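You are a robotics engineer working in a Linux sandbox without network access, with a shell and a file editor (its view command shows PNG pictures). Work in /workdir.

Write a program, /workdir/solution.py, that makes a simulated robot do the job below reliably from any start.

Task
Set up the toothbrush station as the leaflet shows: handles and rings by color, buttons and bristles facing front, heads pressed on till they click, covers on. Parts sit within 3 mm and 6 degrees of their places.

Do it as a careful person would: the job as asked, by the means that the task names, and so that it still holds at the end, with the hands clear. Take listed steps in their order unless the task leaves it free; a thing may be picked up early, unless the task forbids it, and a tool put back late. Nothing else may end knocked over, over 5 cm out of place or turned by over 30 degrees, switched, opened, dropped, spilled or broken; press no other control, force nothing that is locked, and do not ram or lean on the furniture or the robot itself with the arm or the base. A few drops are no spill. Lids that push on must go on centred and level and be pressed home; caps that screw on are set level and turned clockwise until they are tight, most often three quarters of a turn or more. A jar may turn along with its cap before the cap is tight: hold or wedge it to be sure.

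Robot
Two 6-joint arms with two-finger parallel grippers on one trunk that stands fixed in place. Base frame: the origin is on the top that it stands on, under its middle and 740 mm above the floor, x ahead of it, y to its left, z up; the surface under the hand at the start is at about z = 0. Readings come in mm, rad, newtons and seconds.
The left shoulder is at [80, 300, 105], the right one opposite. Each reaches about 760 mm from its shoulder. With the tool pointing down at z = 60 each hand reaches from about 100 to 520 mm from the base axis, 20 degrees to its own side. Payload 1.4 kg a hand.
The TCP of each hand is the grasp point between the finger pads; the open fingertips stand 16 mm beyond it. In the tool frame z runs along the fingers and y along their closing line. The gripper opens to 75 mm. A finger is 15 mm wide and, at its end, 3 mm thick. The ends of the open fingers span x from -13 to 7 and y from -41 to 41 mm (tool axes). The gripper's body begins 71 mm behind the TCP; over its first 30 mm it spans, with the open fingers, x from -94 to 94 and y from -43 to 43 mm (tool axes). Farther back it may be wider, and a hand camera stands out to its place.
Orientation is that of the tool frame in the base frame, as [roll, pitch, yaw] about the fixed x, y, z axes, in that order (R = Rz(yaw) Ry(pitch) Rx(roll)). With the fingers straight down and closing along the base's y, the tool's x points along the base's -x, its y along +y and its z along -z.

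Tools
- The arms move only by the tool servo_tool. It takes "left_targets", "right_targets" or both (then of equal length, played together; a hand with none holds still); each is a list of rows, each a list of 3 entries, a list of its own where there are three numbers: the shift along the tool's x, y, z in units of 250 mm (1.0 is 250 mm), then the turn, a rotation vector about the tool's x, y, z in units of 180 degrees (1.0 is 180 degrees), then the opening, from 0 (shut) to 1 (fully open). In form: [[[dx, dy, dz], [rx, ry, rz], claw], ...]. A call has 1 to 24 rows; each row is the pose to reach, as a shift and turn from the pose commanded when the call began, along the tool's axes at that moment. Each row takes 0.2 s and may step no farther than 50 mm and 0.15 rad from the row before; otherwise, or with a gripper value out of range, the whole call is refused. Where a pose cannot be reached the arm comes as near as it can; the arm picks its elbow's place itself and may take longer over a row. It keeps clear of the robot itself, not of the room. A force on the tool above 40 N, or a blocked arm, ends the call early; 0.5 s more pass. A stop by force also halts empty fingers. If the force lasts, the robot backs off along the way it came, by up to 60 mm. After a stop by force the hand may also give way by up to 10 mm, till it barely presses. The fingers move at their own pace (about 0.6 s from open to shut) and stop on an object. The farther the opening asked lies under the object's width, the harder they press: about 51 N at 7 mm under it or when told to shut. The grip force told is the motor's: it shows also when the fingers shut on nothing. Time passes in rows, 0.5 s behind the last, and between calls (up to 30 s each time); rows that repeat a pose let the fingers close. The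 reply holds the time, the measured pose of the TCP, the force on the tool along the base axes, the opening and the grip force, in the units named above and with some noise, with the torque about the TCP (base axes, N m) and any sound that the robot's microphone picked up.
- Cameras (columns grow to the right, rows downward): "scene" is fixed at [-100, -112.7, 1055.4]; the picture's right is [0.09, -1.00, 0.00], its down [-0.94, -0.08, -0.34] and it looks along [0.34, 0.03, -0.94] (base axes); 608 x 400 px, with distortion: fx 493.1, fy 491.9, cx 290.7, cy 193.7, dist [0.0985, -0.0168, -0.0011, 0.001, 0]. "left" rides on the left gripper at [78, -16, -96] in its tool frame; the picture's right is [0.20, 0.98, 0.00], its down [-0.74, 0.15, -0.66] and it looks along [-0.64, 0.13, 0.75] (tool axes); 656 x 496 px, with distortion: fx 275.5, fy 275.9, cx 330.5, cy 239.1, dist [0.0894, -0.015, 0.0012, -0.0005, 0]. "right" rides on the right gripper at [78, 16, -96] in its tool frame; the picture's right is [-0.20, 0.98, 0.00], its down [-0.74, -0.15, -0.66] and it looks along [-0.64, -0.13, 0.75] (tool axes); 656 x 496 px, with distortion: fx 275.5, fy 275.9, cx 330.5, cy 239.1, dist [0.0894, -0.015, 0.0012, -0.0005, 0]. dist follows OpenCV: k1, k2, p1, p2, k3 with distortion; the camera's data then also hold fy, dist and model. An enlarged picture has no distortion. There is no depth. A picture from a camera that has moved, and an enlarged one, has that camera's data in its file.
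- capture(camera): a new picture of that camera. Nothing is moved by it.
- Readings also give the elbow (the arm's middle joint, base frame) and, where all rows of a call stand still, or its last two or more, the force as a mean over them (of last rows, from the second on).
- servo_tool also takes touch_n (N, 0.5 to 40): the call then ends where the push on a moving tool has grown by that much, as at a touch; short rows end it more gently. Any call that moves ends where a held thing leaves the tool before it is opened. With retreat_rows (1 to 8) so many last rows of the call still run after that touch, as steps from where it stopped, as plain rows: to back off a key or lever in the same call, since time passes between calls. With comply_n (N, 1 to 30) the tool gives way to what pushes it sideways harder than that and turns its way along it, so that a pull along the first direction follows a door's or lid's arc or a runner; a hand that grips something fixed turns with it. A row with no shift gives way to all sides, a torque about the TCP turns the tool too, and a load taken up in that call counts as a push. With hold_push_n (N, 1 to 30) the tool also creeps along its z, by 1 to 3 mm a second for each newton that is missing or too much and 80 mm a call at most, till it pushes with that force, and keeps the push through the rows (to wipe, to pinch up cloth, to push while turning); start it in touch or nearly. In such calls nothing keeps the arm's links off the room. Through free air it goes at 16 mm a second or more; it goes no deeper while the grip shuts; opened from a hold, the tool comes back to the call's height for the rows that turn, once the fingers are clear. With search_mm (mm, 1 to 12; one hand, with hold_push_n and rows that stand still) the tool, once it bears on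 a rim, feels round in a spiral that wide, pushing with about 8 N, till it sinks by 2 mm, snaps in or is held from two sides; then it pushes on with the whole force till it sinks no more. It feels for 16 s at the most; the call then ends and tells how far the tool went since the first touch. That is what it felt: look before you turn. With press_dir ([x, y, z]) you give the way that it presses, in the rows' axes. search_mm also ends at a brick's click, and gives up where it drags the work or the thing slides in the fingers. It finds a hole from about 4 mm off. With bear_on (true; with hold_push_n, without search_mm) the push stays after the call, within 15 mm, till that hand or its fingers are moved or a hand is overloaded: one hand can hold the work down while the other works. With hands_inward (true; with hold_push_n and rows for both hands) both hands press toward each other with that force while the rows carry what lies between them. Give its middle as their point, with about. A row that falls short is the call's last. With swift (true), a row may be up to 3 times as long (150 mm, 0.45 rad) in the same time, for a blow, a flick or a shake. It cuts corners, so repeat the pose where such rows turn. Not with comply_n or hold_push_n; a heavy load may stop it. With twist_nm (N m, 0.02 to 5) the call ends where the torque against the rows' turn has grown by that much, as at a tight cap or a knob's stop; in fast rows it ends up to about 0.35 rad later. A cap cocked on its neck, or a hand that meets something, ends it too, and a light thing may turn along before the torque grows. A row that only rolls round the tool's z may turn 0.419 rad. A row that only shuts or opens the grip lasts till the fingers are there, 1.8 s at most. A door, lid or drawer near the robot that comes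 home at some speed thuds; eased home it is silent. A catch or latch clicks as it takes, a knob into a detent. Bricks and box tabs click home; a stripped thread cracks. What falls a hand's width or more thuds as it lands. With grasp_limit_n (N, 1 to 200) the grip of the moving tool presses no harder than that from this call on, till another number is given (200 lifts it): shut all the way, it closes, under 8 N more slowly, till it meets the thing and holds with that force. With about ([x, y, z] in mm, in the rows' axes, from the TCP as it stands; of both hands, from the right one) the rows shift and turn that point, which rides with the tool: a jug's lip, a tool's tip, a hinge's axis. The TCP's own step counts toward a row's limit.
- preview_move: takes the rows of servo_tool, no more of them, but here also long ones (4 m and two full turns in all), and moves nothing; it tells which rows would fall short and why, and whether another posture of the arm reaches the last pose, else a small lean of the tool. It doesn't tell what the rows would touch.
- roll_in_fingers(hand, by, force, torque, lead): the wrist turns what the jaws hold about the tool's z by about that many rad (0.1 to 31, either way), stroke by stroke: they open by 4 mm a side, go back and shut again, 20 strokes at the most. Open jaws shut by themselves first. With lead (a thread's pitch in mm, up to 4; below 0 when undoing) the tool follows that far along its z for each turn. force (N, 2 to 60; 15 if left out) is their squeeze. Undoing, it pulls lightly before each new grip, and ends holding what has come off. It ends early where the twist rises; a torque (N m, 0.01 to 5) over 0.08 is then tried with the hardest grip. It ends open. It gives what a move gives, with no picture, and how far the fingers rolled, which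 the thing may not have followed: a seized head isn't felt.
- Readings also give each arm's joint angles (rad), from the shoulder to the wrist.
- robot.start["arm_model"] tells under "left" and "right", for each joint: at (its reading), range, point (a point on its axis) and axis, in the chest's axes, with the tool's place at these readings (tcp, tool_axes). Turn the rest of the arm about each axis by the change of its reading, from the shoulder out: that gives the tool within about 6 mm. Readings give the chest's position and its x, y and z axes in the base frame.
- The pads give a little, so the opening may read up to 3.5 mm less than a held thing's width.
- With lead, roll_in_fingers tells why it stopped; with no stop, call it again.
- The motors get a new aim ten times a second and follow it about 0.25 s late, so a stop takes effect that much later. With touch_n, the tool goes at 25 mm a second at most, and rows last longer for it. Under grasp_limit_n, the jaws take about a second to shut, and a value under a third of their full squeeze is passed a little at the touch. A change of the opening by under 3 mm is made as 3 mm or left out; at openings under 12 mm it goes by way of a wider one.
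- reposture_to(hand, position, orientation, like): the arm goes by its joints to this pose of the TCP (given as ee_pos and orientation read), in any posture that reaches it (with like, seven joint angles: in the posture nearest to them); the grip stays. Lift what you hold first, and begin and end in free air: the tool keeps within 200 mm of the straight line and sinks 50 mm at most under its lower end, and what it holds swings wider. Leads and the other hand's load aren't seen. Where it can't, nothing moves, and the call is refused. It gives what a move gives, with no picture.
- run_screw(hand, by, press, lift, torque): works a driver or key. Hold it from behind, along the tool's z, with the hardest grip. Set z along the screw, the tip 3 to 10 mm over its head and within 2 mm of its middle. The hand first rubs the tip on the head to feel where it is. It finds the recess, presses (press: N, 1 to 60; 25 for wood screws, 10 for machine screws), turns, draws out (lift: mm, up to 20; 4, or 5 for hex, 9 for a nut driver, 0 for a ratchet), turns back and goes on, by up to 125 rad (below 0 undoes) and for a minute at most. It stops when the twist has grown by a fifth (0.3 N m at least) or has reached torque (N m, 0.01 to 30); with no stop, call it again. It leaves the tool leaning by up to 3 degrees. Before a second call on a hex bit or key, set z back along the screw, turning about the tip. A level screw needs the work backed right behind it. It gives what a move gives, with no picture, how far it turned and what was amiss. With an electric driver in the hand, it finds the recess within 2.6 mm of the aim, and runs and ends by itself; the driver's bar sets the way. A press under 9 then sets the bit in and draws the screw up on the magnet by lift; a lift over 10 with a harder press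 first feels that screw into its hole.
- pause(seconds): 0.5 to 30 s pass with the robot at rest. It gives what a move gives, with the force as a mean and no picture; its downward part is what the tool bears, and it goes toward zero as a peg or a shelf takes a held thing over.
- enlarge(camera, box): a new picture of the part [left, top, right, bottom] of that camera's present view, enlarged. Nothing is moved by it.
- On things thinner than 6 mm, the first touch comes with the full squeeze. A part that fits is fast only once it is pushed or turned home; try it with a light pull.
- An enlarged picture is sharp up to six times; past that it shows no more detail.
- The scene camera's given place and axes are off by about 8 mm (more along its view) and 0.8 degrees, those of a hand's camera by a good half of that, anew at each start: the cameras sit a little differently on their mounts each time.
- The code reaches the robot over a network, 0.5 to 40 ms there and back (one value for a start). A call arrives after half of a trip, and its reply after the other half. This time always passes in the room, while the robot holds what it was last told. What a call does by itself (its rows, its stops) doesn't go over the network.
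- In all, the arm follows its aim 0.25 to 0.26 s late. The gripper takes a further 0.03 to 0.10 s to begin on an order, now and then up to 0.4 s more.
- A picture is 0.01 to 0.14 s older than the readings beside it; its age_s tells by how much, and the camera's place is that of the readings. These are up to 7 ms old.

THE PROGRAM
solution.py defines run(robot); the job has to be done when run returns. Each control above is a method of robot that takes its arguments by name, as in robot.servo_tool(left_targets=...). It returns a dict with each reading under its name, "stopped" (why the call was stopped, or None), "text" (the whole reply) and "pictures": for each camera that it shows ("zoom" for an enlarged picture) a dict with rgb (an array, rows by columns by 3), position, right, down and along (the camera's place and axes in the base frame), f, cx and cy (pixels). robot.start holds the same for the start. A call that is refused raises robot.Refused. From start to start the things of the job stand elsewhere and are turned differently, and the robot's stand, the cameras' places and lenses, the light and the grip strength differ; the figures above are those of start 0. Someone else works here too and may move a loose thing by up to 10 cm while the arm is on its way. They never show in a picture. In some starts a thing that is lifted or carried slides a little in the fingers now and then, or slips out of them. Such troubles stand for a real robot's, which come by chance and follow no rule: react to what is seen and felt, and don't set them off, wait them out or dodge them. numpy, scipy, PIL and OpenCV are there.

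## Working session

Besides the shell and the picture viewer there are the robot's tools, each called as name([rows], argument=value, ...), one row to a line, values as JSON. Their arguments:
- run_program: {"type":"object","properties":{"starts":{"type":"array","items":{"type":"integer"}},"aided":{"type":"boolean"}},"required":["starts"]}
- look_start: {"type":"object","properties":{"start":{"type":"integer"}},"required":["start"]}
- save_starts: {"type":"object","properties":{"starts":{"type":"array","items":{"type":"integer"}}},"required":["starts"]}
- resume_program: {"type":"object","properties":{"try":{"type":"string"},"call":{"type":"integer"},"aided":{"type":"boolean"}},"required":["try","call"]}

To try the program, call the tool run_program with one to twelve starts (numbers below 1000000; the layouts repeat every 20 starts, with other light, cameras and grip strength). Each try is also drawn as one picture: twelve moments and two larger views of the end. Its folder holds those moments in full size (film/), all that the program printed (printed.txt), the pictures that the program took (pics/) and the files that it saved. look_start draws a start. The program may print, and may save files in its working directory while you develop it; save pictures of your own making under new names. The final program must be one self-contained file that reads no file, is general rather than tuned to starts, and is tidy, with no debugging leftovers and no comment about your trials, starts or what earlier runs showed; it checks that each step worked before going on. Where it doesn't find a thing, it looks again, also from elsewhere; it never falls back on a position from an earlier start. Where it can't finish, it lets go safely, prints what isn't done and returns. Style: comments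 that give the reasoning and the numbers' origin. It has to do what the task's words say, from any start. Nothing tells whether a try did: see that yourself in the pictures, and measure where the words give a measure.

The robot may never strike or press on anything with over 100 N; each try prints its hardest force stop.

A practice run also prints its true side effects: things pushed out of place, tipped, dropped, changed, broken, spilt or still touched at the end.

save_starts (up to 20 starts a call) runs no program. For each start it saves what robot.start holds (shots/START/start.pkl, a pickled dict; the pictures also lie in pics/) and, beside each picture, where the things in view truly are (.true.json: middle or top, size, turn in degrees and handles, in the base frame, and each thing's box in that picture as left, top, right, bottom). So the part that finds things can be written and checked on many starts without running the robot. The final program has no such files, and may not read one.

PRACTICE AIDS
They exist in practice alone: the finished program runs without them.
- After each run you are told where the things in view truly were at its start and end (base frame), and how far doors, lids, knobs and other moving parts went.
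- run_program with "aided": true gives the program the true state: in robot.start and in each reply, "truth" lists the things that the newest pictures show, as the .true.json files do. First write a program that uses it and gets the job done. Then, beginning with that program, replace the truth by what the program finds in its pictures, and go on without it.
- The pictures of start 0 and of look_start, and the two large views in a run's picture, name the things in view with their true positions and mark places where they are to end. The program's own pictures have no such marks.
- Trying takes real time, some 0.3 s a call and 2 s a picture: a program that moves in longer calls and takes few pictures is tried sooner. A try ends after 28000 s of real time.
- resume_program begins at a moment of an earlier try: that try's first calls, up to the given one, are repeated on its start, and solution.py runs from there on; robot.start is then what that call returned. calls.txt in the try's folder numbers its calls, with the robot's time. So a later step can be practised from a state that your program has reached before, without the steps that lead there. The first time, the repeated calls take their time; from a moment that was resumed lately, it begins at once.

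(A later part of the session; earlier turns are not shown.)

```bash
cd /workdir; cat src/d_arm.py src/e_space.py
```

```text
# ----------------------------------------------------------------------------------------------
# Moving an arm and looking with its camera
# ----------------------------------------------------------------------------------------------
def camera_pose(shot):
    axes = np.array([shot["right"], shot["down"], shot["along"]]).T
    return pose(shot["position"], Rotation.from_matrix(axes).as_matrix())


class Arm:
    """One arm, driven by poses of where its tool truly is.

    Four things part a command from the true pose. Friction: a joint stops once its command leads
    it by less than a dead band, so each joint is commanded that much ahead. Play: a link that
    gravity doesn't load trails its motor. Encoder offsets: they are measured with the hand's
    camera and added to the readings. What is left, up to 12 mm, changes with the posture: a
    correction for it is found from the things in view, and holds till the arm travels on.
    """
    # Dead bands (rad) backward and forward: command minus reading at the end of slow ramps.
    DEAD_BAND = np.array([[-11, -27, -19, -24, -20, -17], [11, 20, 17, 19, 21, 15]]) / 1000
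    # A joint breaks loose in steps of 2 to 8 mrad, so it is left alone within half of one.
    LEAST_STEP = np.array([1.3, 1.8, 2.0, 3.0, 3.5, 5.0]) / 1000
    # The scatter (rad) of the places at which the joints stick again.
    SCATTER = np.array([2.5, 2, 2, 2.5, 2.5, 4]) / 1000
    # In a fine move, 1 mm sideways counts as much as 2.5 mm of height or 2 degrees.
    WEIGHTS = np.array([1, 1, 0.4, 29, 29, 29])
    # Half the play (rad), seen by the camera when a motor turns back.
    PLAY = np.array([3.3, 0, 0, 0, 1.5, 0]) / 1000
    # N m per rad: torque over lead, measured by pressing the fingers on the station.
    STIFFNESS = np.array([80.0, 80, 80, 10, 10, 10])
    correction = np.eye(4)
    posted = False  # whether its camera watches the other hand's work
    lead = np.zeros(6)  # the part of the joints' commands that exerts a force
    snapped = False  # whether a snap has been heard
    load = hold = None  # the part in the fingers, and its pose in the tool's frame

    def __init__(self, robot, side):
        self.robot, self.side = robot, side
        self.chain = Chain(robot.start["arm_model"][side], np.array(robot.start["chest position"]))
        self.band = self.DEAD_BAND.copy()
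        self.offsets = np.zeros(6)
        self.shunned = []  # poses at which a grasp has failed
        self.claw = 1.0
        self.white = np.ones(3)
        self.q = self.chain.home
        self.read(robot.start)
        self.command = self.reading
        self.lens = Picture(robot.start["pictures"][side], None)
        self.given_mount = inverse(self.chain.forward(self.motors)) @ camera_pose(robot.start["pictures"][side])
        self.mount = self.finger_mount = self.given_mount

    def read(self, reply):
        self.reply = reply
        self.reading = pose(reply[self.side + "_ee_pos"],
                            Rotation.from_euler("xyz", reply[self.side + "_orientation"]).as_matrix())
        # The joints read in steps of 1.5 mrad; the tool's position, good to 0.1 mm, refines them.
        q = np.array(reply[self.side + "_joint angles"])[Chain.MOVING]
        T, points, axes = self.chain.links(q)
        J = np.cross(axes, T[:3, 3] - points).T
        self.motors = q + J.T @ np.linalg.solve(J @ J.T + 200 ** 2 * np.eye(3), self.reading[:3, 3] - T[:3, 3])
        self.q = np.clip(self.q, self.motors - self.PLAY, self.motors + self.PLAY)
        self.opening = reply[self.side + "_opening"]
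        self.force = np.array(reply[self.side + "_wrist_force"])

    def links(self, q):
        """The tool's true pose at these motor angles, and a point and the axis of each joint."""
        tool, points, axes = self.chain.links(q + self.offsets)
        return self.correction @ tool, carry(self.correction, points), axes

    @property
    def tool(self):
        return self.links(self.q)[0]

    def joints_for(self, T, near=None):
        """The motor angles that truly put the tool at T, and their margin to the joints' ends."""
        q, margin = self.chain.solve(inverse(self.correction) @ T, None if near is None else near + self.offsets)
        q = q - self.offsets
        if margin > -1:
            margin = min((q - self.chain.limits[:, 0]).min(), (self.chain.limits[:, 1] - q).min())
        return q, margin

    def send(self, commands, **options):
        """Plays commanded poses as the rows of one call."""
        back = inverse(self.command)
        rows = [[list((back @ T)[:3, 3] / 250), list(rotvec((back @ T)[:3, :3]) / np.pi), self.claw]
                for T in commands]
        reply = self.robot.servo_tool(**{self.side + "_targets": rows}, **options)
        self.read(reply)
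        self.posted = False
        self.snapped |= "heard: snap" in reply["text"]
        # After a stop the robot takes the measured pose as its command.
        self.command = self.reading if reply["stopped"] else commands[-1]
        if "out of reach" in reply["text"]:
            # A row that falls short leaves the command at some pose on the way: set it anew.
            self.command = self.reading
            with contextlib.suppress(self.robot.Refused):
                self.read(self.robot.reposture_to(hand=self.side, position=reply[self.side + "_ee_pos"],
                                                  orientation=reply[self.side + "_orientation"],
                                                  like=reply[self.side + "_joint angles"]))
            return "out of reach"
        if self.load is not None:
            self.load.pose = self.tool @ self.hold
            if self.opening < self.load.least_width / 2:
                part, self.load = self.load, None
                raise Lost("the %s slipped out of the fingers" % part.name)
        return reply["stopped"]

    def drive(self, aims, hold=1, **options):
        """Commands a list of joint angles as they are. Returns why it stopped, or None."""
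        commands, self.lead = [], np.zeros(6)
        for aim in aims:
            goal = self.chain.forward(np.clip(aim, self.chain.limits[:, 0] + 0.004, self.chain.limits[:, 1] - 0.004))
            before = commands[-1] if commands else self.command
            distance, angle = gap(before, goal)
            parts = int(max(distance / 48, angle / 0.145)) + 1
            commands += [blend(before, goal, (i + 1) / parts) for i in range(parts)]
        commands += commands[-1:] * hold
        for i in range(0, len(commands), 24):
            stopped = self.send(commands[i:i + 24], **options)
            if stopped:
                return stopped
        return None

    @property
    def aim(self):
        return self.chain.solve(self.command, self.q)[0]

    def follow(self, path, force=None, point=FINGERTIP, **options):
        """Runs through a list of joint angles, each joint commanded ahead by its dead band.

        By the end, a point of the tool exerts the force (N, base axes). Without one the arm is in
        free air, and the dead bands, which change with posture and load, are learnt on the way."""
        aim, last, way, run, aims = self.aim - self.lead, self.q, np.zeros(6), np.zeros(6), []
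        lead = np.zeros(6) if force is None else self.lead_for(path[-1], force, point)
        for q, pushing in zip(path, np.linspace(self.lead, lead, len(path) + 1)[1:]):
            moving = (np.abs(q - last) > self.LEAST_STEP) | ((q - last) * way > 0)
            run = np.where(moving, np.where((q - last) * way > 0, run, 0) + q - last, run)
            way = np.sign(run)
            aim = np.where(moving, q + np.where(way > 0, self.band[1], self.band[0]), aim)
            last = np.where(moving, q, last)
            aims.append(aim + pushing)
        stopped = self.drive(aims, **options)
        if not stopped:
            self.lead = lead
            self.q = np.where(np.abs(run) > 0.015, self.motors - way * self.PLAY, self.q)
            if force is None:
                self.learn(way, last)
        return stopped

    def learn(self, way, wanted):
        """Corrects the dead bands of the joints that went one way (+1, -1) toward wanted angles."""
        for side, used in enumerate((way < 0, way > 0)):
            learnt = self.band[side] + 0.55 * np.clip(wanted - self.q, -0.012, 0.012)
            learnt = np.clip(learnt, self.DEAD_BAND[side] - 0.025, self.DEAD_BAND[side] + 0.025)
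            self.band[side] = np.where(used, learnt, self.band[side])

    def lead_for(self, q, force, point):
        """How far the joints' commands have to lead for a point of the tool to exert a force."""
        tool, points, axes = self.links(q)
        return np.cross(axes, carry(tool, point) - points) @ force / 1000 / self.STIFFNESS

    def move(self, *goals, step=35.0, opening=None, **options):
        """Straight lines through the goals, step mm a row. Returns why it stopped, or None."""
        if opening is not None:
            self.claw = float(np.clip(opening / 75, 0, 1))
        path, before, q = [], self.tool, self.q
        for goal in goals:
            distance, angle = gap(before, goal)
            rows = int(max(distance / step, angle / min(0.12, step / 150))) + 1
            for i in range(rows):
                q, margin = self.joints_for(blend(before, goal, (i + 1) / rows), q)
                if margin < -0.05:
                    raise Trouble("the %s arm can't reach %s" % (self.side, goal[:3, 3].round()))
                path.append(q)
            before = goal
        return self.follow(path, **options)

    def run_through(self, waypoints, pace=0.11):
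        """Straight lines in joint space, pace rad a row and slower at the end."""
        path = []
        for a, b in zip(waypoints, waypoints[1:]):
            path += list(np.linspace(a, b, int(np.abs(b - a).max() / pace) + 2)[1:])
        before = path[-2] if len(path) > 1 else waypoints[0]
        return self.follow(path[:-1] + [before + share * (path[-1] - before) for share in (0.6, 0.9, 1.0)])

    def miss(self, goal, point):
        """The weighted shift of a point (tool frame) and turn that would take the tool to the goal."""
        tool = self.tool
        return np.r_[carry(goal, point) - carry(tool, point), rotvec(goal[:3, :3] @ tool[:3, :3].T)] * self.WEIGHTS

    def nudge(self, goal, point=(0, 0, 0), learn=True):
        """A fine move of a few mm.

        Each joint that is stirred adds its scatter, so only the set of joints with the least expected
        error moves. The commands end in the middle of the dead bands, where nothing creeps."""
        tool, points, axes = self.links(self.q)
        J = (np.hstack([np.cross(axes, carry(tool, point) - points), axes]) * self.WEIGHTS).T
        miss = self.miss(goal, point)
        steps = [np.linalg.lstsq(J * used, miss, rcond=1e-6)[0] * used
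                 for used in map(np.array, itertools.product((0, 1), repeat=6))]
        step = min(steps[1:], key=lambda x: ((miss - J @ x) ** 2).sum() + ((J * self.SCATTER * (x != 0)) ** 2).sum())
        start, rest = np.where(step == 0, self.motors, self.q), self.band.mean(0)
        lead = np.select([step < 0, step > 0], self.band, rest)
        shares = np.linspace(0, 1, int(np.linalg.norm(miss[:3] / self.WEIGHTS[:3]) / 4) + 2)[1:]
        self.drive([start + share * step + lead for share in [*shares, 1, 1]] + [start + step + rest], hold=0)
        if learn:
            self.learn(np.sign(step), start + step)

    def settle(self, goal, point=(0, 0, 0), within=0.65, tries=3):
        """Moves till the readings put a point of the tool within so many mm of its goal."""
        if np.linalg.norm(carry(goal, point) - carry(self.tool, point)) > 8 or gap(goal, self.tool)[1] > 0.05:
            self.move(goal, step=8)
        for _ in range(tries):
            if np.linalg.norm(self.miss(goal, point)) > within:
                self.nudge(goal, point)

    def press(self, goal, force, point):
        """Pushes straight down with a point of the tool, as if that stood at the goal.

        A command that simply lay below the point would bend the soft wrist and make the hand skid."""
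        q = self.joints_for(goal, self.q)[0]
        lead = self.lead_for(q, -force * UP, point)
        rows = int(np.abs(lead - self.lead).max() / 0.04) + 2
        self.drive([q + self.band.mean(0) + pushing for pushing in np.linspace(self.lead, lead, rows + 1)[1:]])
        self.lead = lead

    def relax(self):
        """Stops pushing, without moving."""
        self.drive([self.motors + self.band.mean(0)])

    def grip(self, opening, **options):
        """Moves only the fingers."""
        self.claw = float(np.clip(opening / 75, 0, 1))
        if opening:
            self.load = None
        self.send([self.command], **options)

    def look(self, around=None):
        """A picture from the hand's camera, enlarged to just show the points if there are any."""
        tool = self.tool
        if around is None:
            shot = self.robot.capture(camera=self.side)["pictures"][self.side]
        else:
            size = self.lens.size
            pixels = np.clip(self.lens.pixels(carry(inverse(tool @ self.mount), around)), 0, size)
            low, high = pixels.min(0), pixels.max(0)
            half = size / 2 * np.clip(((high - low) / size).max(), 1 / 6, 1)
            middle = np.clip((low + high) / 2, half, size - half)
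            box = [int(v) for v in np.r_[middle - half, middle + half]]
            shot = self.robot.enlarge(camera=self.side, box=box)["pictures"]["zoom"]
        return Picture(shot, tool @ self.mount, fingers_at(tool, self.opening), self.white)

    def correct(self, picture):
        """Takes over where a fit has put the picture that it has just taken."""
        self.correction = picture.pose @ inverse(self.tool @ self.mount) @ self.correction
        if self.load is not None:
            self.load.pose = self.tool @ self.hold


# ----------------------------------------------------------------------------------------------
# Keeping clear
# ----------------------------------------------------------------------------------------------
def skin(pieces, spacing=13.0):
    """Points spread over the surfaces of convex pieces."""
    points = []
    for piece in pieces:
        if piece.planes is not None:
            for a, b, c in piece.corners[ConvexHull(piece.corners).simplices]:
                n = int(max(np.linalg.norm(edge) for edge in (b - a, c - a, c - b)) / spacing) + 1
                points += [a + (i * (b - a) + j * (c - a)) / n for i in range(n + 1) for j in range(n + 1 - i)]
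    # One point to a cell, the outermost.
    points = np.array(points)
    points = points[np.argsort(-np.linalg.norm(points - points.mean(0), axis=1))]
    return points[np.unique(np.floor(points / spacing), axis=0, return_index=True)[1]]


FINGER_SKIN = {side: np.vstack([skin(FINGERS[side][:1], 6), skin(FINGERS[side][1:])]) for side in (-1, 1)}
PALM_SKIN = {side: np.vstack([skin(PALM, 18), skin([CAMERAS[side]])]) for side in CAMERAS}


def off_axis(points, height):
    """How far points are from the z axis between 0 and a height."""
    return np.linalg.norm(points - np.clip(points, 0, [0, 0, height]), axis=-1)


def beam(a, b, radius):
    """A piece that wraps a link from a to b."""
    ball = radius * np.vstack([np.eye(3), -np.eye(3), 0.58 * (2 * slab((1, 1), (-0.5, 0.5))[::4])]) * 1.1
    return Piece(np.vstack([a + ball, b + ball]))


Choice = collections.namedtuple("Choice", "mark poses note")


class Space:
    """Measures how far an arm, with what it holds, stays from a set of things."""
    ENOUGH = 25.0  # mm: more than this isn't told apart

    def __init__(self, arm, things, held=None):
        """held is a thing whose pose is given in the tool's frame."""
        self.arm = arm
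        self.solids = [(inverse(thing.pose), piece) for thing in things for piece in thing.pieces
                       if piece.planes is not None]
        self.middles = np.array([carry(inverse(back), piece.middle) for back, piece in self.solids])
        self.radii = np.array([piece.radius for _, piece in self.solids])
        self.load = np.zeros((0, 3)) if held is None else carry(held.pose, skin(held.pieces, 9))

    def gap_to(self, points, radius=0.0):
        least = self.ENOUGH
        near = np.linalg.norm(points[:, None] - self.middles, axis=2) < self.radii + self.ENOUGH + radius
        for i in np.flatnonzero(near.any(0)):
            back, piece = self.solids[i]
            depth = carry(back, points[near[:, i]]) @ piece.planes[:, :3].T + piece.planes[:, 3]
            least = min(least, depth.max(1).min() - radius)
        return least

    def clearance(self, q, opening):
        """The least gap (mm) at these motor angles."""
        tool, joints, _ = self.arm.links(q)
        local = np.vstack([FINGER_SKIN[side] + [0, side * opening / 2, 0] for side in (-1, 1)]
                          + [PALM_SKIN[self.arm.side]])
        points = carry(tool, np.vstack([local, self.load]))
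        links = np.vstack([np.linspace(joints[2], joints[3], 6), joints[4:]])
        camera = carry(tool, CAMERAS[self.arm.side].middle)
        return min(self.gap_to(points), self.gap_to(links, 42), self.own_gap(q) + 4, camera[2] - 40,
                   points[:, 2].min() + 12)

    def own_gap(self, q):
        """How far the hand stays from where the robot stops it to spare its own shoulder and foot plate.

        The limits are fitted to what preview_move tells, and widened by the 8 mm that commands lead."""
        chain = self.arm.chain
        camera, palm = carry(chain.forward(q), [CAMERAS[self.arm.side].middle, [-36, 0, -39]]) - chain.base
        return min(off_axis(camera, 95) - 83, off_axis(palm, 110) - 140,
                   np.linalg.norm(camera - np.clip(camera, [-25, -100, 0], [45, 100, 35])) - 41)

    def sight_line(self, T, point):
        return np.linspace(point, carry(T, self.arm.mount[:3, 3]), 14)[1:]

    def shouldered(self, T, point):
        """From 0 to 1: how nearly the arm's shoulder, 56 mm in radius, hides a point from the camera at a pose."""
        return np.clip((80 - off_axis(self.sight_line(T, point) - self.arm.chain.base, 120).min()) / 24, 0, 1)

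    def blindness(self, T, point):
        """From 0 to 1.5: how much the things or the shoulder hide a point from the camera at a pose."""
        return np.clip(1 - self.gap_to(self.sight_line(T, point)) / 10, 1.5 * self.shouldered(T, point) ** 2, 1.5)

    def comfortable(self, T):
        """Motor angles for T, and a mark from 0 (at a limit) to 1; negative if it is out of reach."""
        q, margin = self.arm.joints_for(T)
        # Commands lead by 0.03 rad, and with the elbow under 0.6 rad from straight the arm jitters.
        return q, min(1.0, (margin - 0.05) / 0.15, (q[2] - 0.6) / 0.3)

    def best(self, options, opening, least=4.0):
        """Of (cost, poses) or (cost, poses, note) options, the one whose poses are the easiest to reach
        and the clearest, or None if none keeps least mm clear."""
        winner, top = None, -np.inf
        for cost, poses, *note in sorted(options, key=lambda option: option[0]):
            if 2 - cost <= top:
                break
            comfort, clear = 1.0, 18.0
            for T in poses:
                q, mark = self.comfortable(T)
                comfort = min(comfort, mark)
                clear = min(clear, self.clearance(q, opening)) if mark > 0 else 0
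                if clear < least or comfort + clear / 18 - cost <= top:
                    break
            else:
                top = comfort + clear / 18 - cost
                winner = Choice(top, poses, note[0] if note else None)
        return winner

    def ways_out(self, q):
        """Motor angles with the hand higher than at q, leaning or drawn in where it has to be."""
        T = self.arm.links(q)[0]
        azimuth, tilt = attitude_of(T)
        inward = unit((self.arm.chain.base - T[:3, 3]) * [1, 1, 0])
        ways = []
        for lift in (45, 100, 160, 220):
            for pull, lean in ((0, 0), (0, 12), (40, 0), (40, 12), (80, 12), (80, 25), (130, 25), (-40, 25), (-60, 40)):
                point = T[:3, 3] + lift * UP + pull * inward
                q, mark = self.comfortable(hand_pose(point, azimuth, min(tilt + lean, 50)))
                if mark > 0 and point[2] < 340 and self.own_gap(q) > 0:
                    ways.append(q)
                    break
        return ways

    def hubs(self):
        """Motor angles with the hand high over the table, all round the arm's front."""
        poses = [hand_pose(self.arm.chain.base + reach * heading(azimuth) + height * UP, azimuth, tilt)
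                 for azimuth in range(-60, 91, 25) for reach, height, tilt in ((240, 210, 12), (300, 300, 45), (420, 260, 36))]
        return [q for q, mark in map(self.comfortable, poses) if mark > 0]

    def route(self, goal, opening):
        """Waypoints from where the arm stands to the motor angles goal, on straight lines in joint space, or None.

        It is the shortest way that keeps 15 mm clear, or else 9 or 4, but for its very ends."""
        nodes = np.array([self.arm.q, goal] + self.ways_out(self.arm.q) + self.ways_out(goal) + self.hubs())
        gaps = {}

        def clearance(q):
            return gaps[q.tobytes()] if q.tobytes() in gaps else gaps.setdefault(q.tobytes(), self.clearance(q, opening))

        def clear(a, b, wanted):
            line = np.linspace(a, b, int(np.abs(b - a).max() / 0.035) + 2)
            return all(clearance(q) >= min(wanted, *(clearance(end) - 2 + 15 * np.abs(q - end).max() for end in nodes[:2]))
                       for q in [*line[2::4], *line])

        for wanted in (15, 9, 4):
            lengths = np.abs(nodes[:, None] - nodes) @ [1, 1, 1, 1, 0.3, 0.3] + 0.05
            while True:
                before, way = dijkstra(lengths, indices=1, return_predecessors=True)[1], [0]
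                if before[0] < 0:
                    break
                while way[-1] != 1:
                    way.append(before[way[-1]])
                legs = [sorted(leg) for leg in zip(way, way[1:])]
                blocked = next((leg for leg in legs if not clear(*nodes[leg], wanted)), None)
                if blocked is None:
                    return list(nodes[way])
                lengths[blocked, blocked[::-1]] = np.inf
        return None
```

```bash
cd /workdir; cat src/f_calibrate.py src/g_bench.py src/g_find.py
```

```text
# ----------------------------------------------------------------------------------------------
# Calibration. The station's four printed rings are the target.
# ----------------------------------------------------------------------------------------------
def find_station(picture):
    """The station's pose, from at least three of its rings in one picture, or None."""
    spots = {colour: picture.spots(colour + " print", 40, (BAR_TOP, BAR_TOP), (260, -110), 270, 29)[:3]
             for colour in COLOURS}
    guesses = []
    for i, j in itertools.combinations(range(4), 2):
        for (_, a), (_, b) in itertools.product(spots[COLOURS[i]], spots[COLOURS[j]]):
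            pitch = (b - a) / (j - i)
            score = sum(max([s for s, place in spots[colour] if np.linalg.norm(place - a - (k - i) * pitch) < 9],
                            default=0) for k, colour in enumerate(COLOURS))
            if 50 < np.linalg.norm(pitch) < 80:
                guesses.append((score + 0.01 * (j - i), a + (1.5 - i) * pitch + BAR_TOP * UP, pitch))
    for _, middle, pitch in sorted(guesses, key=lambda guess: -guess[0])[:3]:
        # A wrong pitch tells that the camera is higher or lower than it was thought to be.
        middle = picture.eye + (middle - picture.eye) * 64 / np.linalg.norm(pitch)
        station = Thing(STATION, upright(middle, np.degrees(np.arctan2(pitch[1], pitch[0]))) @ pose(-ROW_MIDDLE))
        fit([(picture, station)], [Freedom(station, 15, 4, middle)], (7, 5, 3, 2, 1, 1))
        if sum(picture.support(station, paints=[colour + " print"])[0] > 0.7 for colour in COLOURS) >= 3:
            return station.pose
    return None


def cast_of(picture, station):
    """The colour, scaled to 1, of the station's white top, or None where too little of it shows."""
    x, y = np.meshgrid([-122, -64, 0, 64, 122], np.linspace(18, 58, 9))
    points = carry(station, np.c_[x.ravel(), y.ravel(), np.full(x.size, BAR_TOP)])
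    pixels = picture.project(points)
    colours = picture.sample(pixels)
    usable = picture.shows(pixels) & ~picture.hidden(points, []) & (colours.max(1) < 0.98) & (colours.min(1) > 0.25)
    return np.median(colours[usable] / colours[usable, 1:2], axis=0) if usable.sum() >= 6 else None


def fit_mount(arm, pictures):
    """Finds where the camera sits on the hand from the open fingers in its pictures."""
    fingers = fingers_at(np.eye(4), 75.0)
    views = [copy.copy(picture) for picture in pictures]
    for view in views:
        view.pose, view.hand = arm.given_mount, []
    fit([(view, finger) for view in views for finger in fingers], [Freedom(views, 8, 0.2)], (12, 8, 4, 2, 1, 1))
    if max(min(view.support(finger)[0] for finger in fingers) for view in views) < 0.7:
        raise Trouble("the %s camera doesn't show its fingers" % arm.side)
    arm.mount = arm.finger_mount = views[0].pose


def fit_offsets(arms, sightings):
    """Finds the encoder offsets that make all sightings of the station agree.

    A sighting is (arm, motor angles, the station's pose seen from the camera, the number of the
    place at which the station stood). Returns the station's pose at the last place."""
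    places = sorted({place for *_, place in sightings})
    first = {place: arm.chain.forward(q + arm.offsets) @ arm.mount @ seen for arm, q, seen, place in sightings}
    # Offsets are 1 to 3 degrees. The fingers fix the camera but for a small turn about their tips.
    spread = np.r_[np.radians([2.5] * 6 + [0.6] * 3), [0.5] * 3]

    def unpack(x):
        for arm, part in zip(arms, x[:24].reshape(2, 12) * spread):
            arm.offsets = part[:6]
            arm.mount = pose(FINGERTIP + part[9:], rot(part[6:9])) @ pose(-FINGERTIP) @ arm.finger_mount
        return {place: upright([first[place][0, 3] + dx, first[place][1, 3] + dy, 0], yaw_of(first[place]) + turn)
                for place, (dx, dy, turn) in zip(places, x[24:].reshape(-1, 3))}

    def misfit(x):
        stations, misses = unpack(x), [x[:24]]
        for arm, q, seen, place in sightings:
            T = arm.chain.forward(q + arm.offsets) @ arm.mount @ seen
            # Play in the gears leaves about 1.5 mm and 0.5 degrees unexplained.
            misses += [(carry(T, ROW_MIDDLE) - carry(stations[place], ROW_MIDDLE)) / 1.5,
                       np.degrees(cv2.Rodrigues(T[:3, :3] @ stations[place][:3, :3].T)[0].ravel()) / 0.5]
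        return np.concatenate(misses)

    result = least_squares(misfit, np.zeros(24 + 3 * len(places)), loss="soft_l1", f_scale=2.0, max_nfev=30)
    return unpack(result.x)[places[-1]], result.fun[24:].reshape(-1, 6)


# ----------------------------------------------------------------------------------------------
# The bench: both arms, what is known of the things, and the moves that all steps share
# ----------------------------------------------------------------------------------------------
PARKS = {"left": hand_pose([290, 270, 220], -5, 20), "right": hand_pose([270, -370, 190], -20, 15)}
SUNDRIES_GROUND = np.array([285.0, -470.0, 0.0])  # the right half of the table, within the right arm's reach


class Bench:
    def __init__(self, robot):
        self.left, self.right = self.arms = [Arm(robot, side) for side in ("left", "right")]
        self.sightings, self.station_moves = [], 0
        self.station, self.tray = Thing(STATION, None), Thing(TRAY, None)
        self.handles = [Handle(colour, self.station) for colour in COLOURS]
        self.rings = [Ring(handle) for handle in self.handles]
        self.heads = [Head(handle) for handle in self.handles]
        self.covers = [Cover(head) for head in self.heads]
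        insert = Insert(self.station)
        self.sundries = [insert, Tumbler(insert), Paste(insert), Floss(insert)]
        self.steps = [self.handles, self.rings, self.heads, self.covers] + [[part] for part in self.sundries]
        self.parts = sum(self.steps, [])  # in the leaflet's order
        # Zones stand in for things until they have been found, and for the leaflet's easel.
        self.zones = {
            "trunk": Thing([Piece(lathe((0, 100), (45, 100), count=12)), Piece(lathe((0, 50), (900, 50), count=12))],
                           np.eye(4)),
            "leaflet": zone((400, 600), (-750, -140), 300, 0.58),
            "leaflet's end": zone((445, 600), (-140, -100), 300, 0.58),
            "brushes": zone((330, 430), (-20, 420), 146),
            "sundries": zone((190, 370), (-660, -290), 92),
            "station": zone((120, 440), (-350, 400), 72),
        }

    @property
    def things(self):
        """What has been found."""
        return [thing for thing in [self.station, self.tray] + self.parts if thing.pose is not None]

    def stack(self, part):
        """The seated parts of the brush to which a part belongs, or of the insert."""
        def root(member):
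            return member if member.carrier is self.station else root(member.carrier)
        return [other for other in self.parts if other.seated and other is not part and root(other) is root(part)]

    def touching(self, part):
        """A part and the things that the fingers come too near for a clearance check when they seat it."""
        return [part] + ([part.carrier] if part in self.sundries else self.stack(part))

    def other(self, arm):
        return self.right if arm is self.left else self.left

    def nearer(self, point):
        """The arm that serves a place: the row of brushes parts their grounds."""
        return self.right if point[1] < carry(self.station.pose, ROW_MIDDLE)[1] - 20 else self.left

    def on_tray(self, point):
        x, y, _ = carry(inverse(self.tray.pose), point)
        return abs(x) < 123 and -211 < y < 35

    def home_of(self, part):
        """The middle of the ground on which to begin looking for a part that hasn't been seen yet."""
        return SUNDRIES_GROUND if part in self.sundries else carry(self.tray.pose, [0, -100, 0])

    def make_way(self, arm):
        """Parks the other arm if it is on this arm's ground."""
        other = self.other(arm)
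        if self.nearer(other.tool[:3, 3] - 30 * heading(-90 if arm is self.right else 90)) is arm:
            self.park(other)

    def space(self, arm, ignoring=(), extra=(), alone=False):
        """The arm's surroundings, the other arm among them unless that is yet to make way."""
        other = self.other(arm)
        things = self.things + list(self.zones.values()) + list(extra)
        things.append(Thing([Piece(lathe((0, 100), (140, 100), count=12))], pose(other.chain.base)))
        if not alone:
            tool, joints, _ = other.links(other.q)
            things += fingers_at(tool, other.opening) + [Thing(PALM + [CAMERAS[other.side]], tool)]
            things.append(Thing([beam(joints[i], joints[i + 1], 42) for i in range(1, 5)], np.eye(4)))
        load = None if arm.load is None or arm.load in ignoring else Thing(arm.load.pieces, arm.hold)
        return Space(arm, [thing for thing in things if thing not in [arm.load, *ignoring]], load)

    def travel(self, arm, goal, opening=None, yielding=False):
        """Takes the hand to a pose on a clear way. The other arm yields if there is none."""
        arm.correction = np.eye(4)
        q, mark = self.space(arm).comfortable(goal)
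        if mark < -1:
            raise Trouble("the %s arm can't reach %s" % (arm.side, goal[:3, 3].round()))
        widest = max(arm.opening, opening or 0)
        route = self.space(arm).route(q, widest)
        if route is None and not yielding:
            self.park(self.other(arm), yielding=True)
            route = self.space(arm).route(q, widest)
        if route is None:
            raise Trouble("the %s arm finds no clear way" % arm.side)
        if opening is not None:
            arm.claw = min(1.0, opening / 75)
        stopped = arm.run_through(route)
        if stopped:
            raise Trouble("the %s arm was stopped on its way: %s" % (arm.side, stopped))

    def park(self, arm, yielding=False):
        if gap(arm.tool, PARKS[arm.side])[0] > 20:
            self.travel(arm, PARKS[arm.side], yielding=yielding)

    def radial(self, arm, point):
        offset = point - arm.chain.base
        return np.degrees(np.arctan2(offset[1], offset[0]))

    def view(self, arm, point, distance, azimuth=None, tilt=20):
        """Points the open hand at a point from about that distance and attitude; False if it can't."""
        azimuth = self.radial(arm, point) if azimuth is None else azimuth
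        space, options = self.space(arm), []
        for turn, lean, more in itertools.product((0, -15, 15, -35, 35, -65, 65), (0, 8, -8, 16, -16, 25, -25),
                                                  (0, -25, 30, 70, -50)):
            T = hand_pose(point, azimuth + turn, tilt + lean) @ pose([10, 0, -distance - more])
            options.append((abs(turn) / 50 + abs(lean) / 25 + abs(more) / 60 + 2 * space.shouldered(T, point), [T]))
        choice = space.best(options, 75, least=12)
        if choice:
            self.travel(arm, choice.poses[0], 75)
        return choice is not None

    # ------------------------------------------------------------------------------------------
    def sight_station(self, arm, picture):
        """Looks for the station in a picture and adds it to the calibration. True if it was there."""
        where = find_station(picture)
        if where is None:
            return False
        if self.station.pose is not None:
            # Before it is calibrated an arm may misplace the station by 25 mm, later by a third of that.
            tolerance = 10 if sum(seen[0] is arm for seen in self.sightings) >= 4 else 25
            ends = [SOCKETS["blue"], SOCKETS["orange"]]
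            if np.linalg.norm((carry(where, ends) - carry(self.station.pose, ends))[:, :2], axis=1).max() > tolerance:
                self.station_moves += 1
        self.sightings.append((arm, arm.q, inverse(picture.pose) @ where, self.station_moves))
        where = fit_offsets(self.arms, self.sightings)[0]
        for part in self.parts:
            if part.seated:
                part.pose = where @ inverse(self.station.pose) @ part.pose
        self.station.pose = where
        return True

    def calibrate(self, arm, attitudes):
        """Views the station with these (distance, azimuth from the shoulder's, tilt) in turn."""
        seen = 0
        for distance, turn, tilt in attitudes:
            middle = carry(self.station.pose, ROW_MIDDLE)
            if self.view(arm, middle, distance, self.radial(arm, middle) + turn, tilt):
                seen += self.sight_station(arm, arm.look())
        return seen

    def wake(self, arm, places):
        """Raises the hand, finds its camera's mount and colour cast, and looks for the station."""
        start = arm.tool
        inward = unit((arm.chain.base - start[:3, 3]) * [1, 1, 0])
        # The left fingers start beside the handles, so up comes first; the right ones, near the leaflet.
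        arm.move(hand_pose(start[:3, 3] + 75 * UP + (30 if arm is self.right else 0) * inward, 0, 18), step=20)
        pictures = [Picture(arm.robot.start["pictures"][arm.side], None)]
        for place in places:
            if self.view(arm, np.array([*place, BAR_TOP]), 170, tilt=15):
                pictures.append(arm.look())
                fit_mount(arm, pictures)
                pictures[-1].pose = arm.tool @ arm.mount
                where = find_station(pictures[-1])
                if where is not None:
                    cast = cast_of(pictures[-1], where)
                    arm.white = arm.white if cast is None else cast
                    return self.sight_station(arm, pictures[-1])
        return False

    def locate_station(self, arm):
        """Finds the station anew, starting where it was last seen."""
        middle = carry(self.station.pose, ROW_MIDDLE)
        for shift, turn in (((0, 0), 0), ((0, 0), 30), ((0, -80), -25), ((70, 30), 0), ((-70, 30), 0)):
            point = middle + [*shift, 0]
            if self.view(arm, point, 150, self.radial(arm, point) + turn) and self.sight_station(arm, arm.look()):
                return
        raise Trouble("the station can't be found")


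# ----------------------------------------------------------------------------------------------
# Finding parts
# ----------------------------------------------------------------------------------------------
def extent(pieces, where, margin=0.0):
    corners = np.vstack([piece.corners for piece in pieces])
    low, high = corners.min(0) - margin, corners.max(0) + margin
    return carry(where, cube((low + high) / 2, (high - low) / 2))


def narrowing(doubt):
    """The reaches of a fit's rounds for a thing that may be doubt mm off."""
    return [reach for reach in (12, 9, 6, 4) if reach <= 1.3 * doubt] + [2.5, 1.5, 0.8, 0.6]


def blob_middle(part, where):
    return carry(where, np.mean(part.blob.heights) * UP + part.blob.ahead * FRONT)


def identify(picture, part, poses, known):
    """Fits a part from each of the poses in turn. Returns the best support and pose."""
    best = 0.0, None
    for i, where in enumerate(poses):
        seen = Thing(part.pieces, where)
        freedom = Freedom(seen, (8, 8, 3), (1.5, 1.5, 15), blob_middle(part, where))
        fit([(picture, seen)], [freedom], narrowing(part.blob.diameter / 2.6), known)
        share, count = picture.support(seen, known, sheen=False)
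        if share > best[0] and count > 35 and lean_of(seen.pose) < 8:
            best = share, upright(seen.pose[:3, 3], yaw_of(seen.pose))
        if best[0] > 0.9 or (i > 1 and best[0] < 0.25):
            break
    return best


def apart(a, b):
    """The level distance between two points."""
    return np.linalg.norm((a - b)[:2])


def look_round(bench, arm, middle, but=()):
    """Takes a wide picture and lays it on the known things round a point.

    That corrects the arm in this posture, and brings the tray and the loose parts in view up to date."""
    picture, known = arm.look(), [thing for thing in bench.things if thing not in but]
    near = [thing for thing in known if thing is not arm.load and apart(thing.pose[:3, 3], middle) < 220
            and picture.support(thing, known)[1] > 25]
    loose = [part for part in bench.parts if part in known and not part.seated and part is not arm.load]
    own = {part: Freedom(part, (2, 2, 1), (0.5, 0.5, 2)) for part in loose if part in near}
    shared = [Freedom([picture] + picture.hand + [arm.load] * (arm.load is not None), 7, 0.7, middle)]
    if bench.tray.pose is not None:
        on_tray = [part for part in loose if bench.on_tray(part.pose[:3, 3]) and part.pose[2, 3] < 10]
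        shared.append(Freedom([bench.tray] + on_tray, (3, 3, 0.5), (0.01, 0.01, 0.7), middle))
    fit([(picture, thing) for thing in near], shared + list(own.values()), (11, 8, 5, 3, 2, 1), known)
    sure = [thing for thing in near if picture.support(thing, known)[0] > 0.6]
    log('  round',len(sure),'of',len(near),shared[0].moved[:3],np.degrees(shared[0].moved[3:]),shared[-1].moved[:3],round(max([np.linalg.norm(f.moved[:3]) for p,f in own.items() if p in sure],default=0),1),picture.n)
    for freedom in [own[part] for part in own if part not in sure] + ([] if sure else shared):
        freedom.move(-freedom.moved)
    arm.correct(picture)
    return picture


def scan(bench, arm, wanted, around, reach, standard=0.62, picture=None):
    """Looks for parts from where the arm stands: patches of their paint in a wide picture, each then
    checked in an enlarged one. Returns the parts that weren't found."""
    picture, missing, tried = picture or look_round(bench, arm, around, wanted), list(wanted), set()
    for part in wanted:
        known = [thing for thing in bench.things if thing not in missing]
        others = [thing for thing in known if isinstance(thing, Part)]

        def vacant(point):
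            return all(apart(other.pose[:3, 3], point) > 15 for other in others)

        def unexplained(poses):
            middle = blob_middle(part, poses[0])
            return ((type(part), part.paint, *middle) not in tried and vacant(middle)
                    and not picture.hidden(middle[None], others)[0])

        for poses in itertools.islice(filter(unexplained, part.guesses(picture, around, reach)), 4):
            tried.add((type(part), part.paint, *blob_middle(part, poses[0])))
            close = arm.look(extent(part.pieces, poses[0], 14))
            share, where = identify(close, part, poses, known)
            log('  scan',part.name,poses[0][:2,3],round(share,2),where is not None and (where[:3,3],round(yaw_of(where))),close.n)
            if share > standard and vacant(where[:3, 3]):
                part.pose, part.lost = where, False
                missing.remove(part)
                break
    return missing


def search(bench, part, standard):
    """Finds a part anew: from over the place where it was last seen, then from round about."""
    last = part.pose[:3, 3] * [1, 1, 0] if part.pose is not None else bench.home_of(part)
    arm = bench.nearer(last)
    bench.make_way(arm)
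    ahead = unit(last - arm.chain.base)
    for forth, aside, turn in ((25, 0, 0), (25, -70, -25), (25, 70, 25), (110, 0, 0), (-60, 0, 35), (25, 0, -60),
                               (25, 0, 60)):
        point = last + forth * ahead + aside * np.cross(UP, ahead) + 20 * UP
        if bench.view(arm, point, 110 + part.height / 2, bench.radial(arm, point) + turn, 18):
            if not scan(bench, arm, [part], last, 170, standard):
                return
    raise Lost("the %s can't be found" % part.name)


def examine(bench, arm, part, doubt):
    """Refines the pose of a part that is within doubt mm of where it is thought to be. Returns its support."""
    picture = arm.look(extent(part.pieces, part.pose, doubt + 2))
    others, share, where = [thing for thing in bench.things if thing is not part], 0.0, part.pose
    # A fit can settle on the wrong edges, so a poor one is begun again from the sides.
    for shift in [0 * UP] + [0.8 * doubt * heading(azimuth) for azimuth in range(0, 360, 60)]:
        seen = Thing(part.pieces, shifted(part.pose, shift))
        if arm.load is part:
            freedom = in_fingers(arm, seen, doubt)
        else:
            freedom = Freedom(seen, (doubt, doubt, 2), (0.8, 0.8, 1.5 * doubt))
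        fit([(picture, seen)], [freedom], narrowing(doubt), others)
        share, where = max((share, where), (picture.support(seen, others)[0], seen.pose), key=lambda each: each[0])
        if share > 0.8:
            break
    log('  examine',part.name,where[:3,3],round(yaw_of(where),1),round(lean_of(where),1),'moved',where[:3,3]-part.pose[:3,3],np.degrees(rotvec(where[:3,:3]@part.pose[:3,:3].T)),round(share,2),shift.any(),picture.n)
    if share > 0.45:
        part.pose = where
        if arm.load is part:
            arm.hold = inverse(arm.tool) @ part.pose
    return share


def in_fingers(arm, thing, doubt):
    """How a held thing can move: hardly along the closing line, and it turns most easily round that."""
    return Freedom(thing, (doubt, 0.3 + doubt / 5, doubt), (doubt / 2, doubt, doubt / 2),
                   arm.tool[:3, 3], arm.tool[:3, :3])


def check_neighbours(bench, arm, part):
    """Finds again the loose parts near a part that are no longer where they were."""
    picture, gone = look_round(bench, arm, part.pose[:3, 3]), []
    for other in bench.parts:
        if other is part or other.seated or other.pose is None or gap(other.pose, part.pose)[0] > 200:
            continue
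        middle, half = blob_middle(other, other.pose), other.blob.diameter / 2
        points = np.vstack([cube(middle, half + 3), middle])
        rest = [thing for thing in bench.parts if thing is not other and thing.pose is not None]
        if picture.shows(picture.project(points), 10).all() and not picture.hidden(points, rest).any():
            # Allowing for the arm's errors, some of its paint has to show within 10 mm.
            probes = middle + np.array(list(itertools.product((-10, -5, 0, 5, 10), repeat=3)))
            if np.nanmean(picture.painted(picture.project(probes), other.paint)) < 0.03:
                gone.append(other)
    if gone:
        log('  gone',[other.name for other in gone],picture.n)
        scan(bench, arm, gone, part.pose[:3, 3], 200, picture=picture)
```

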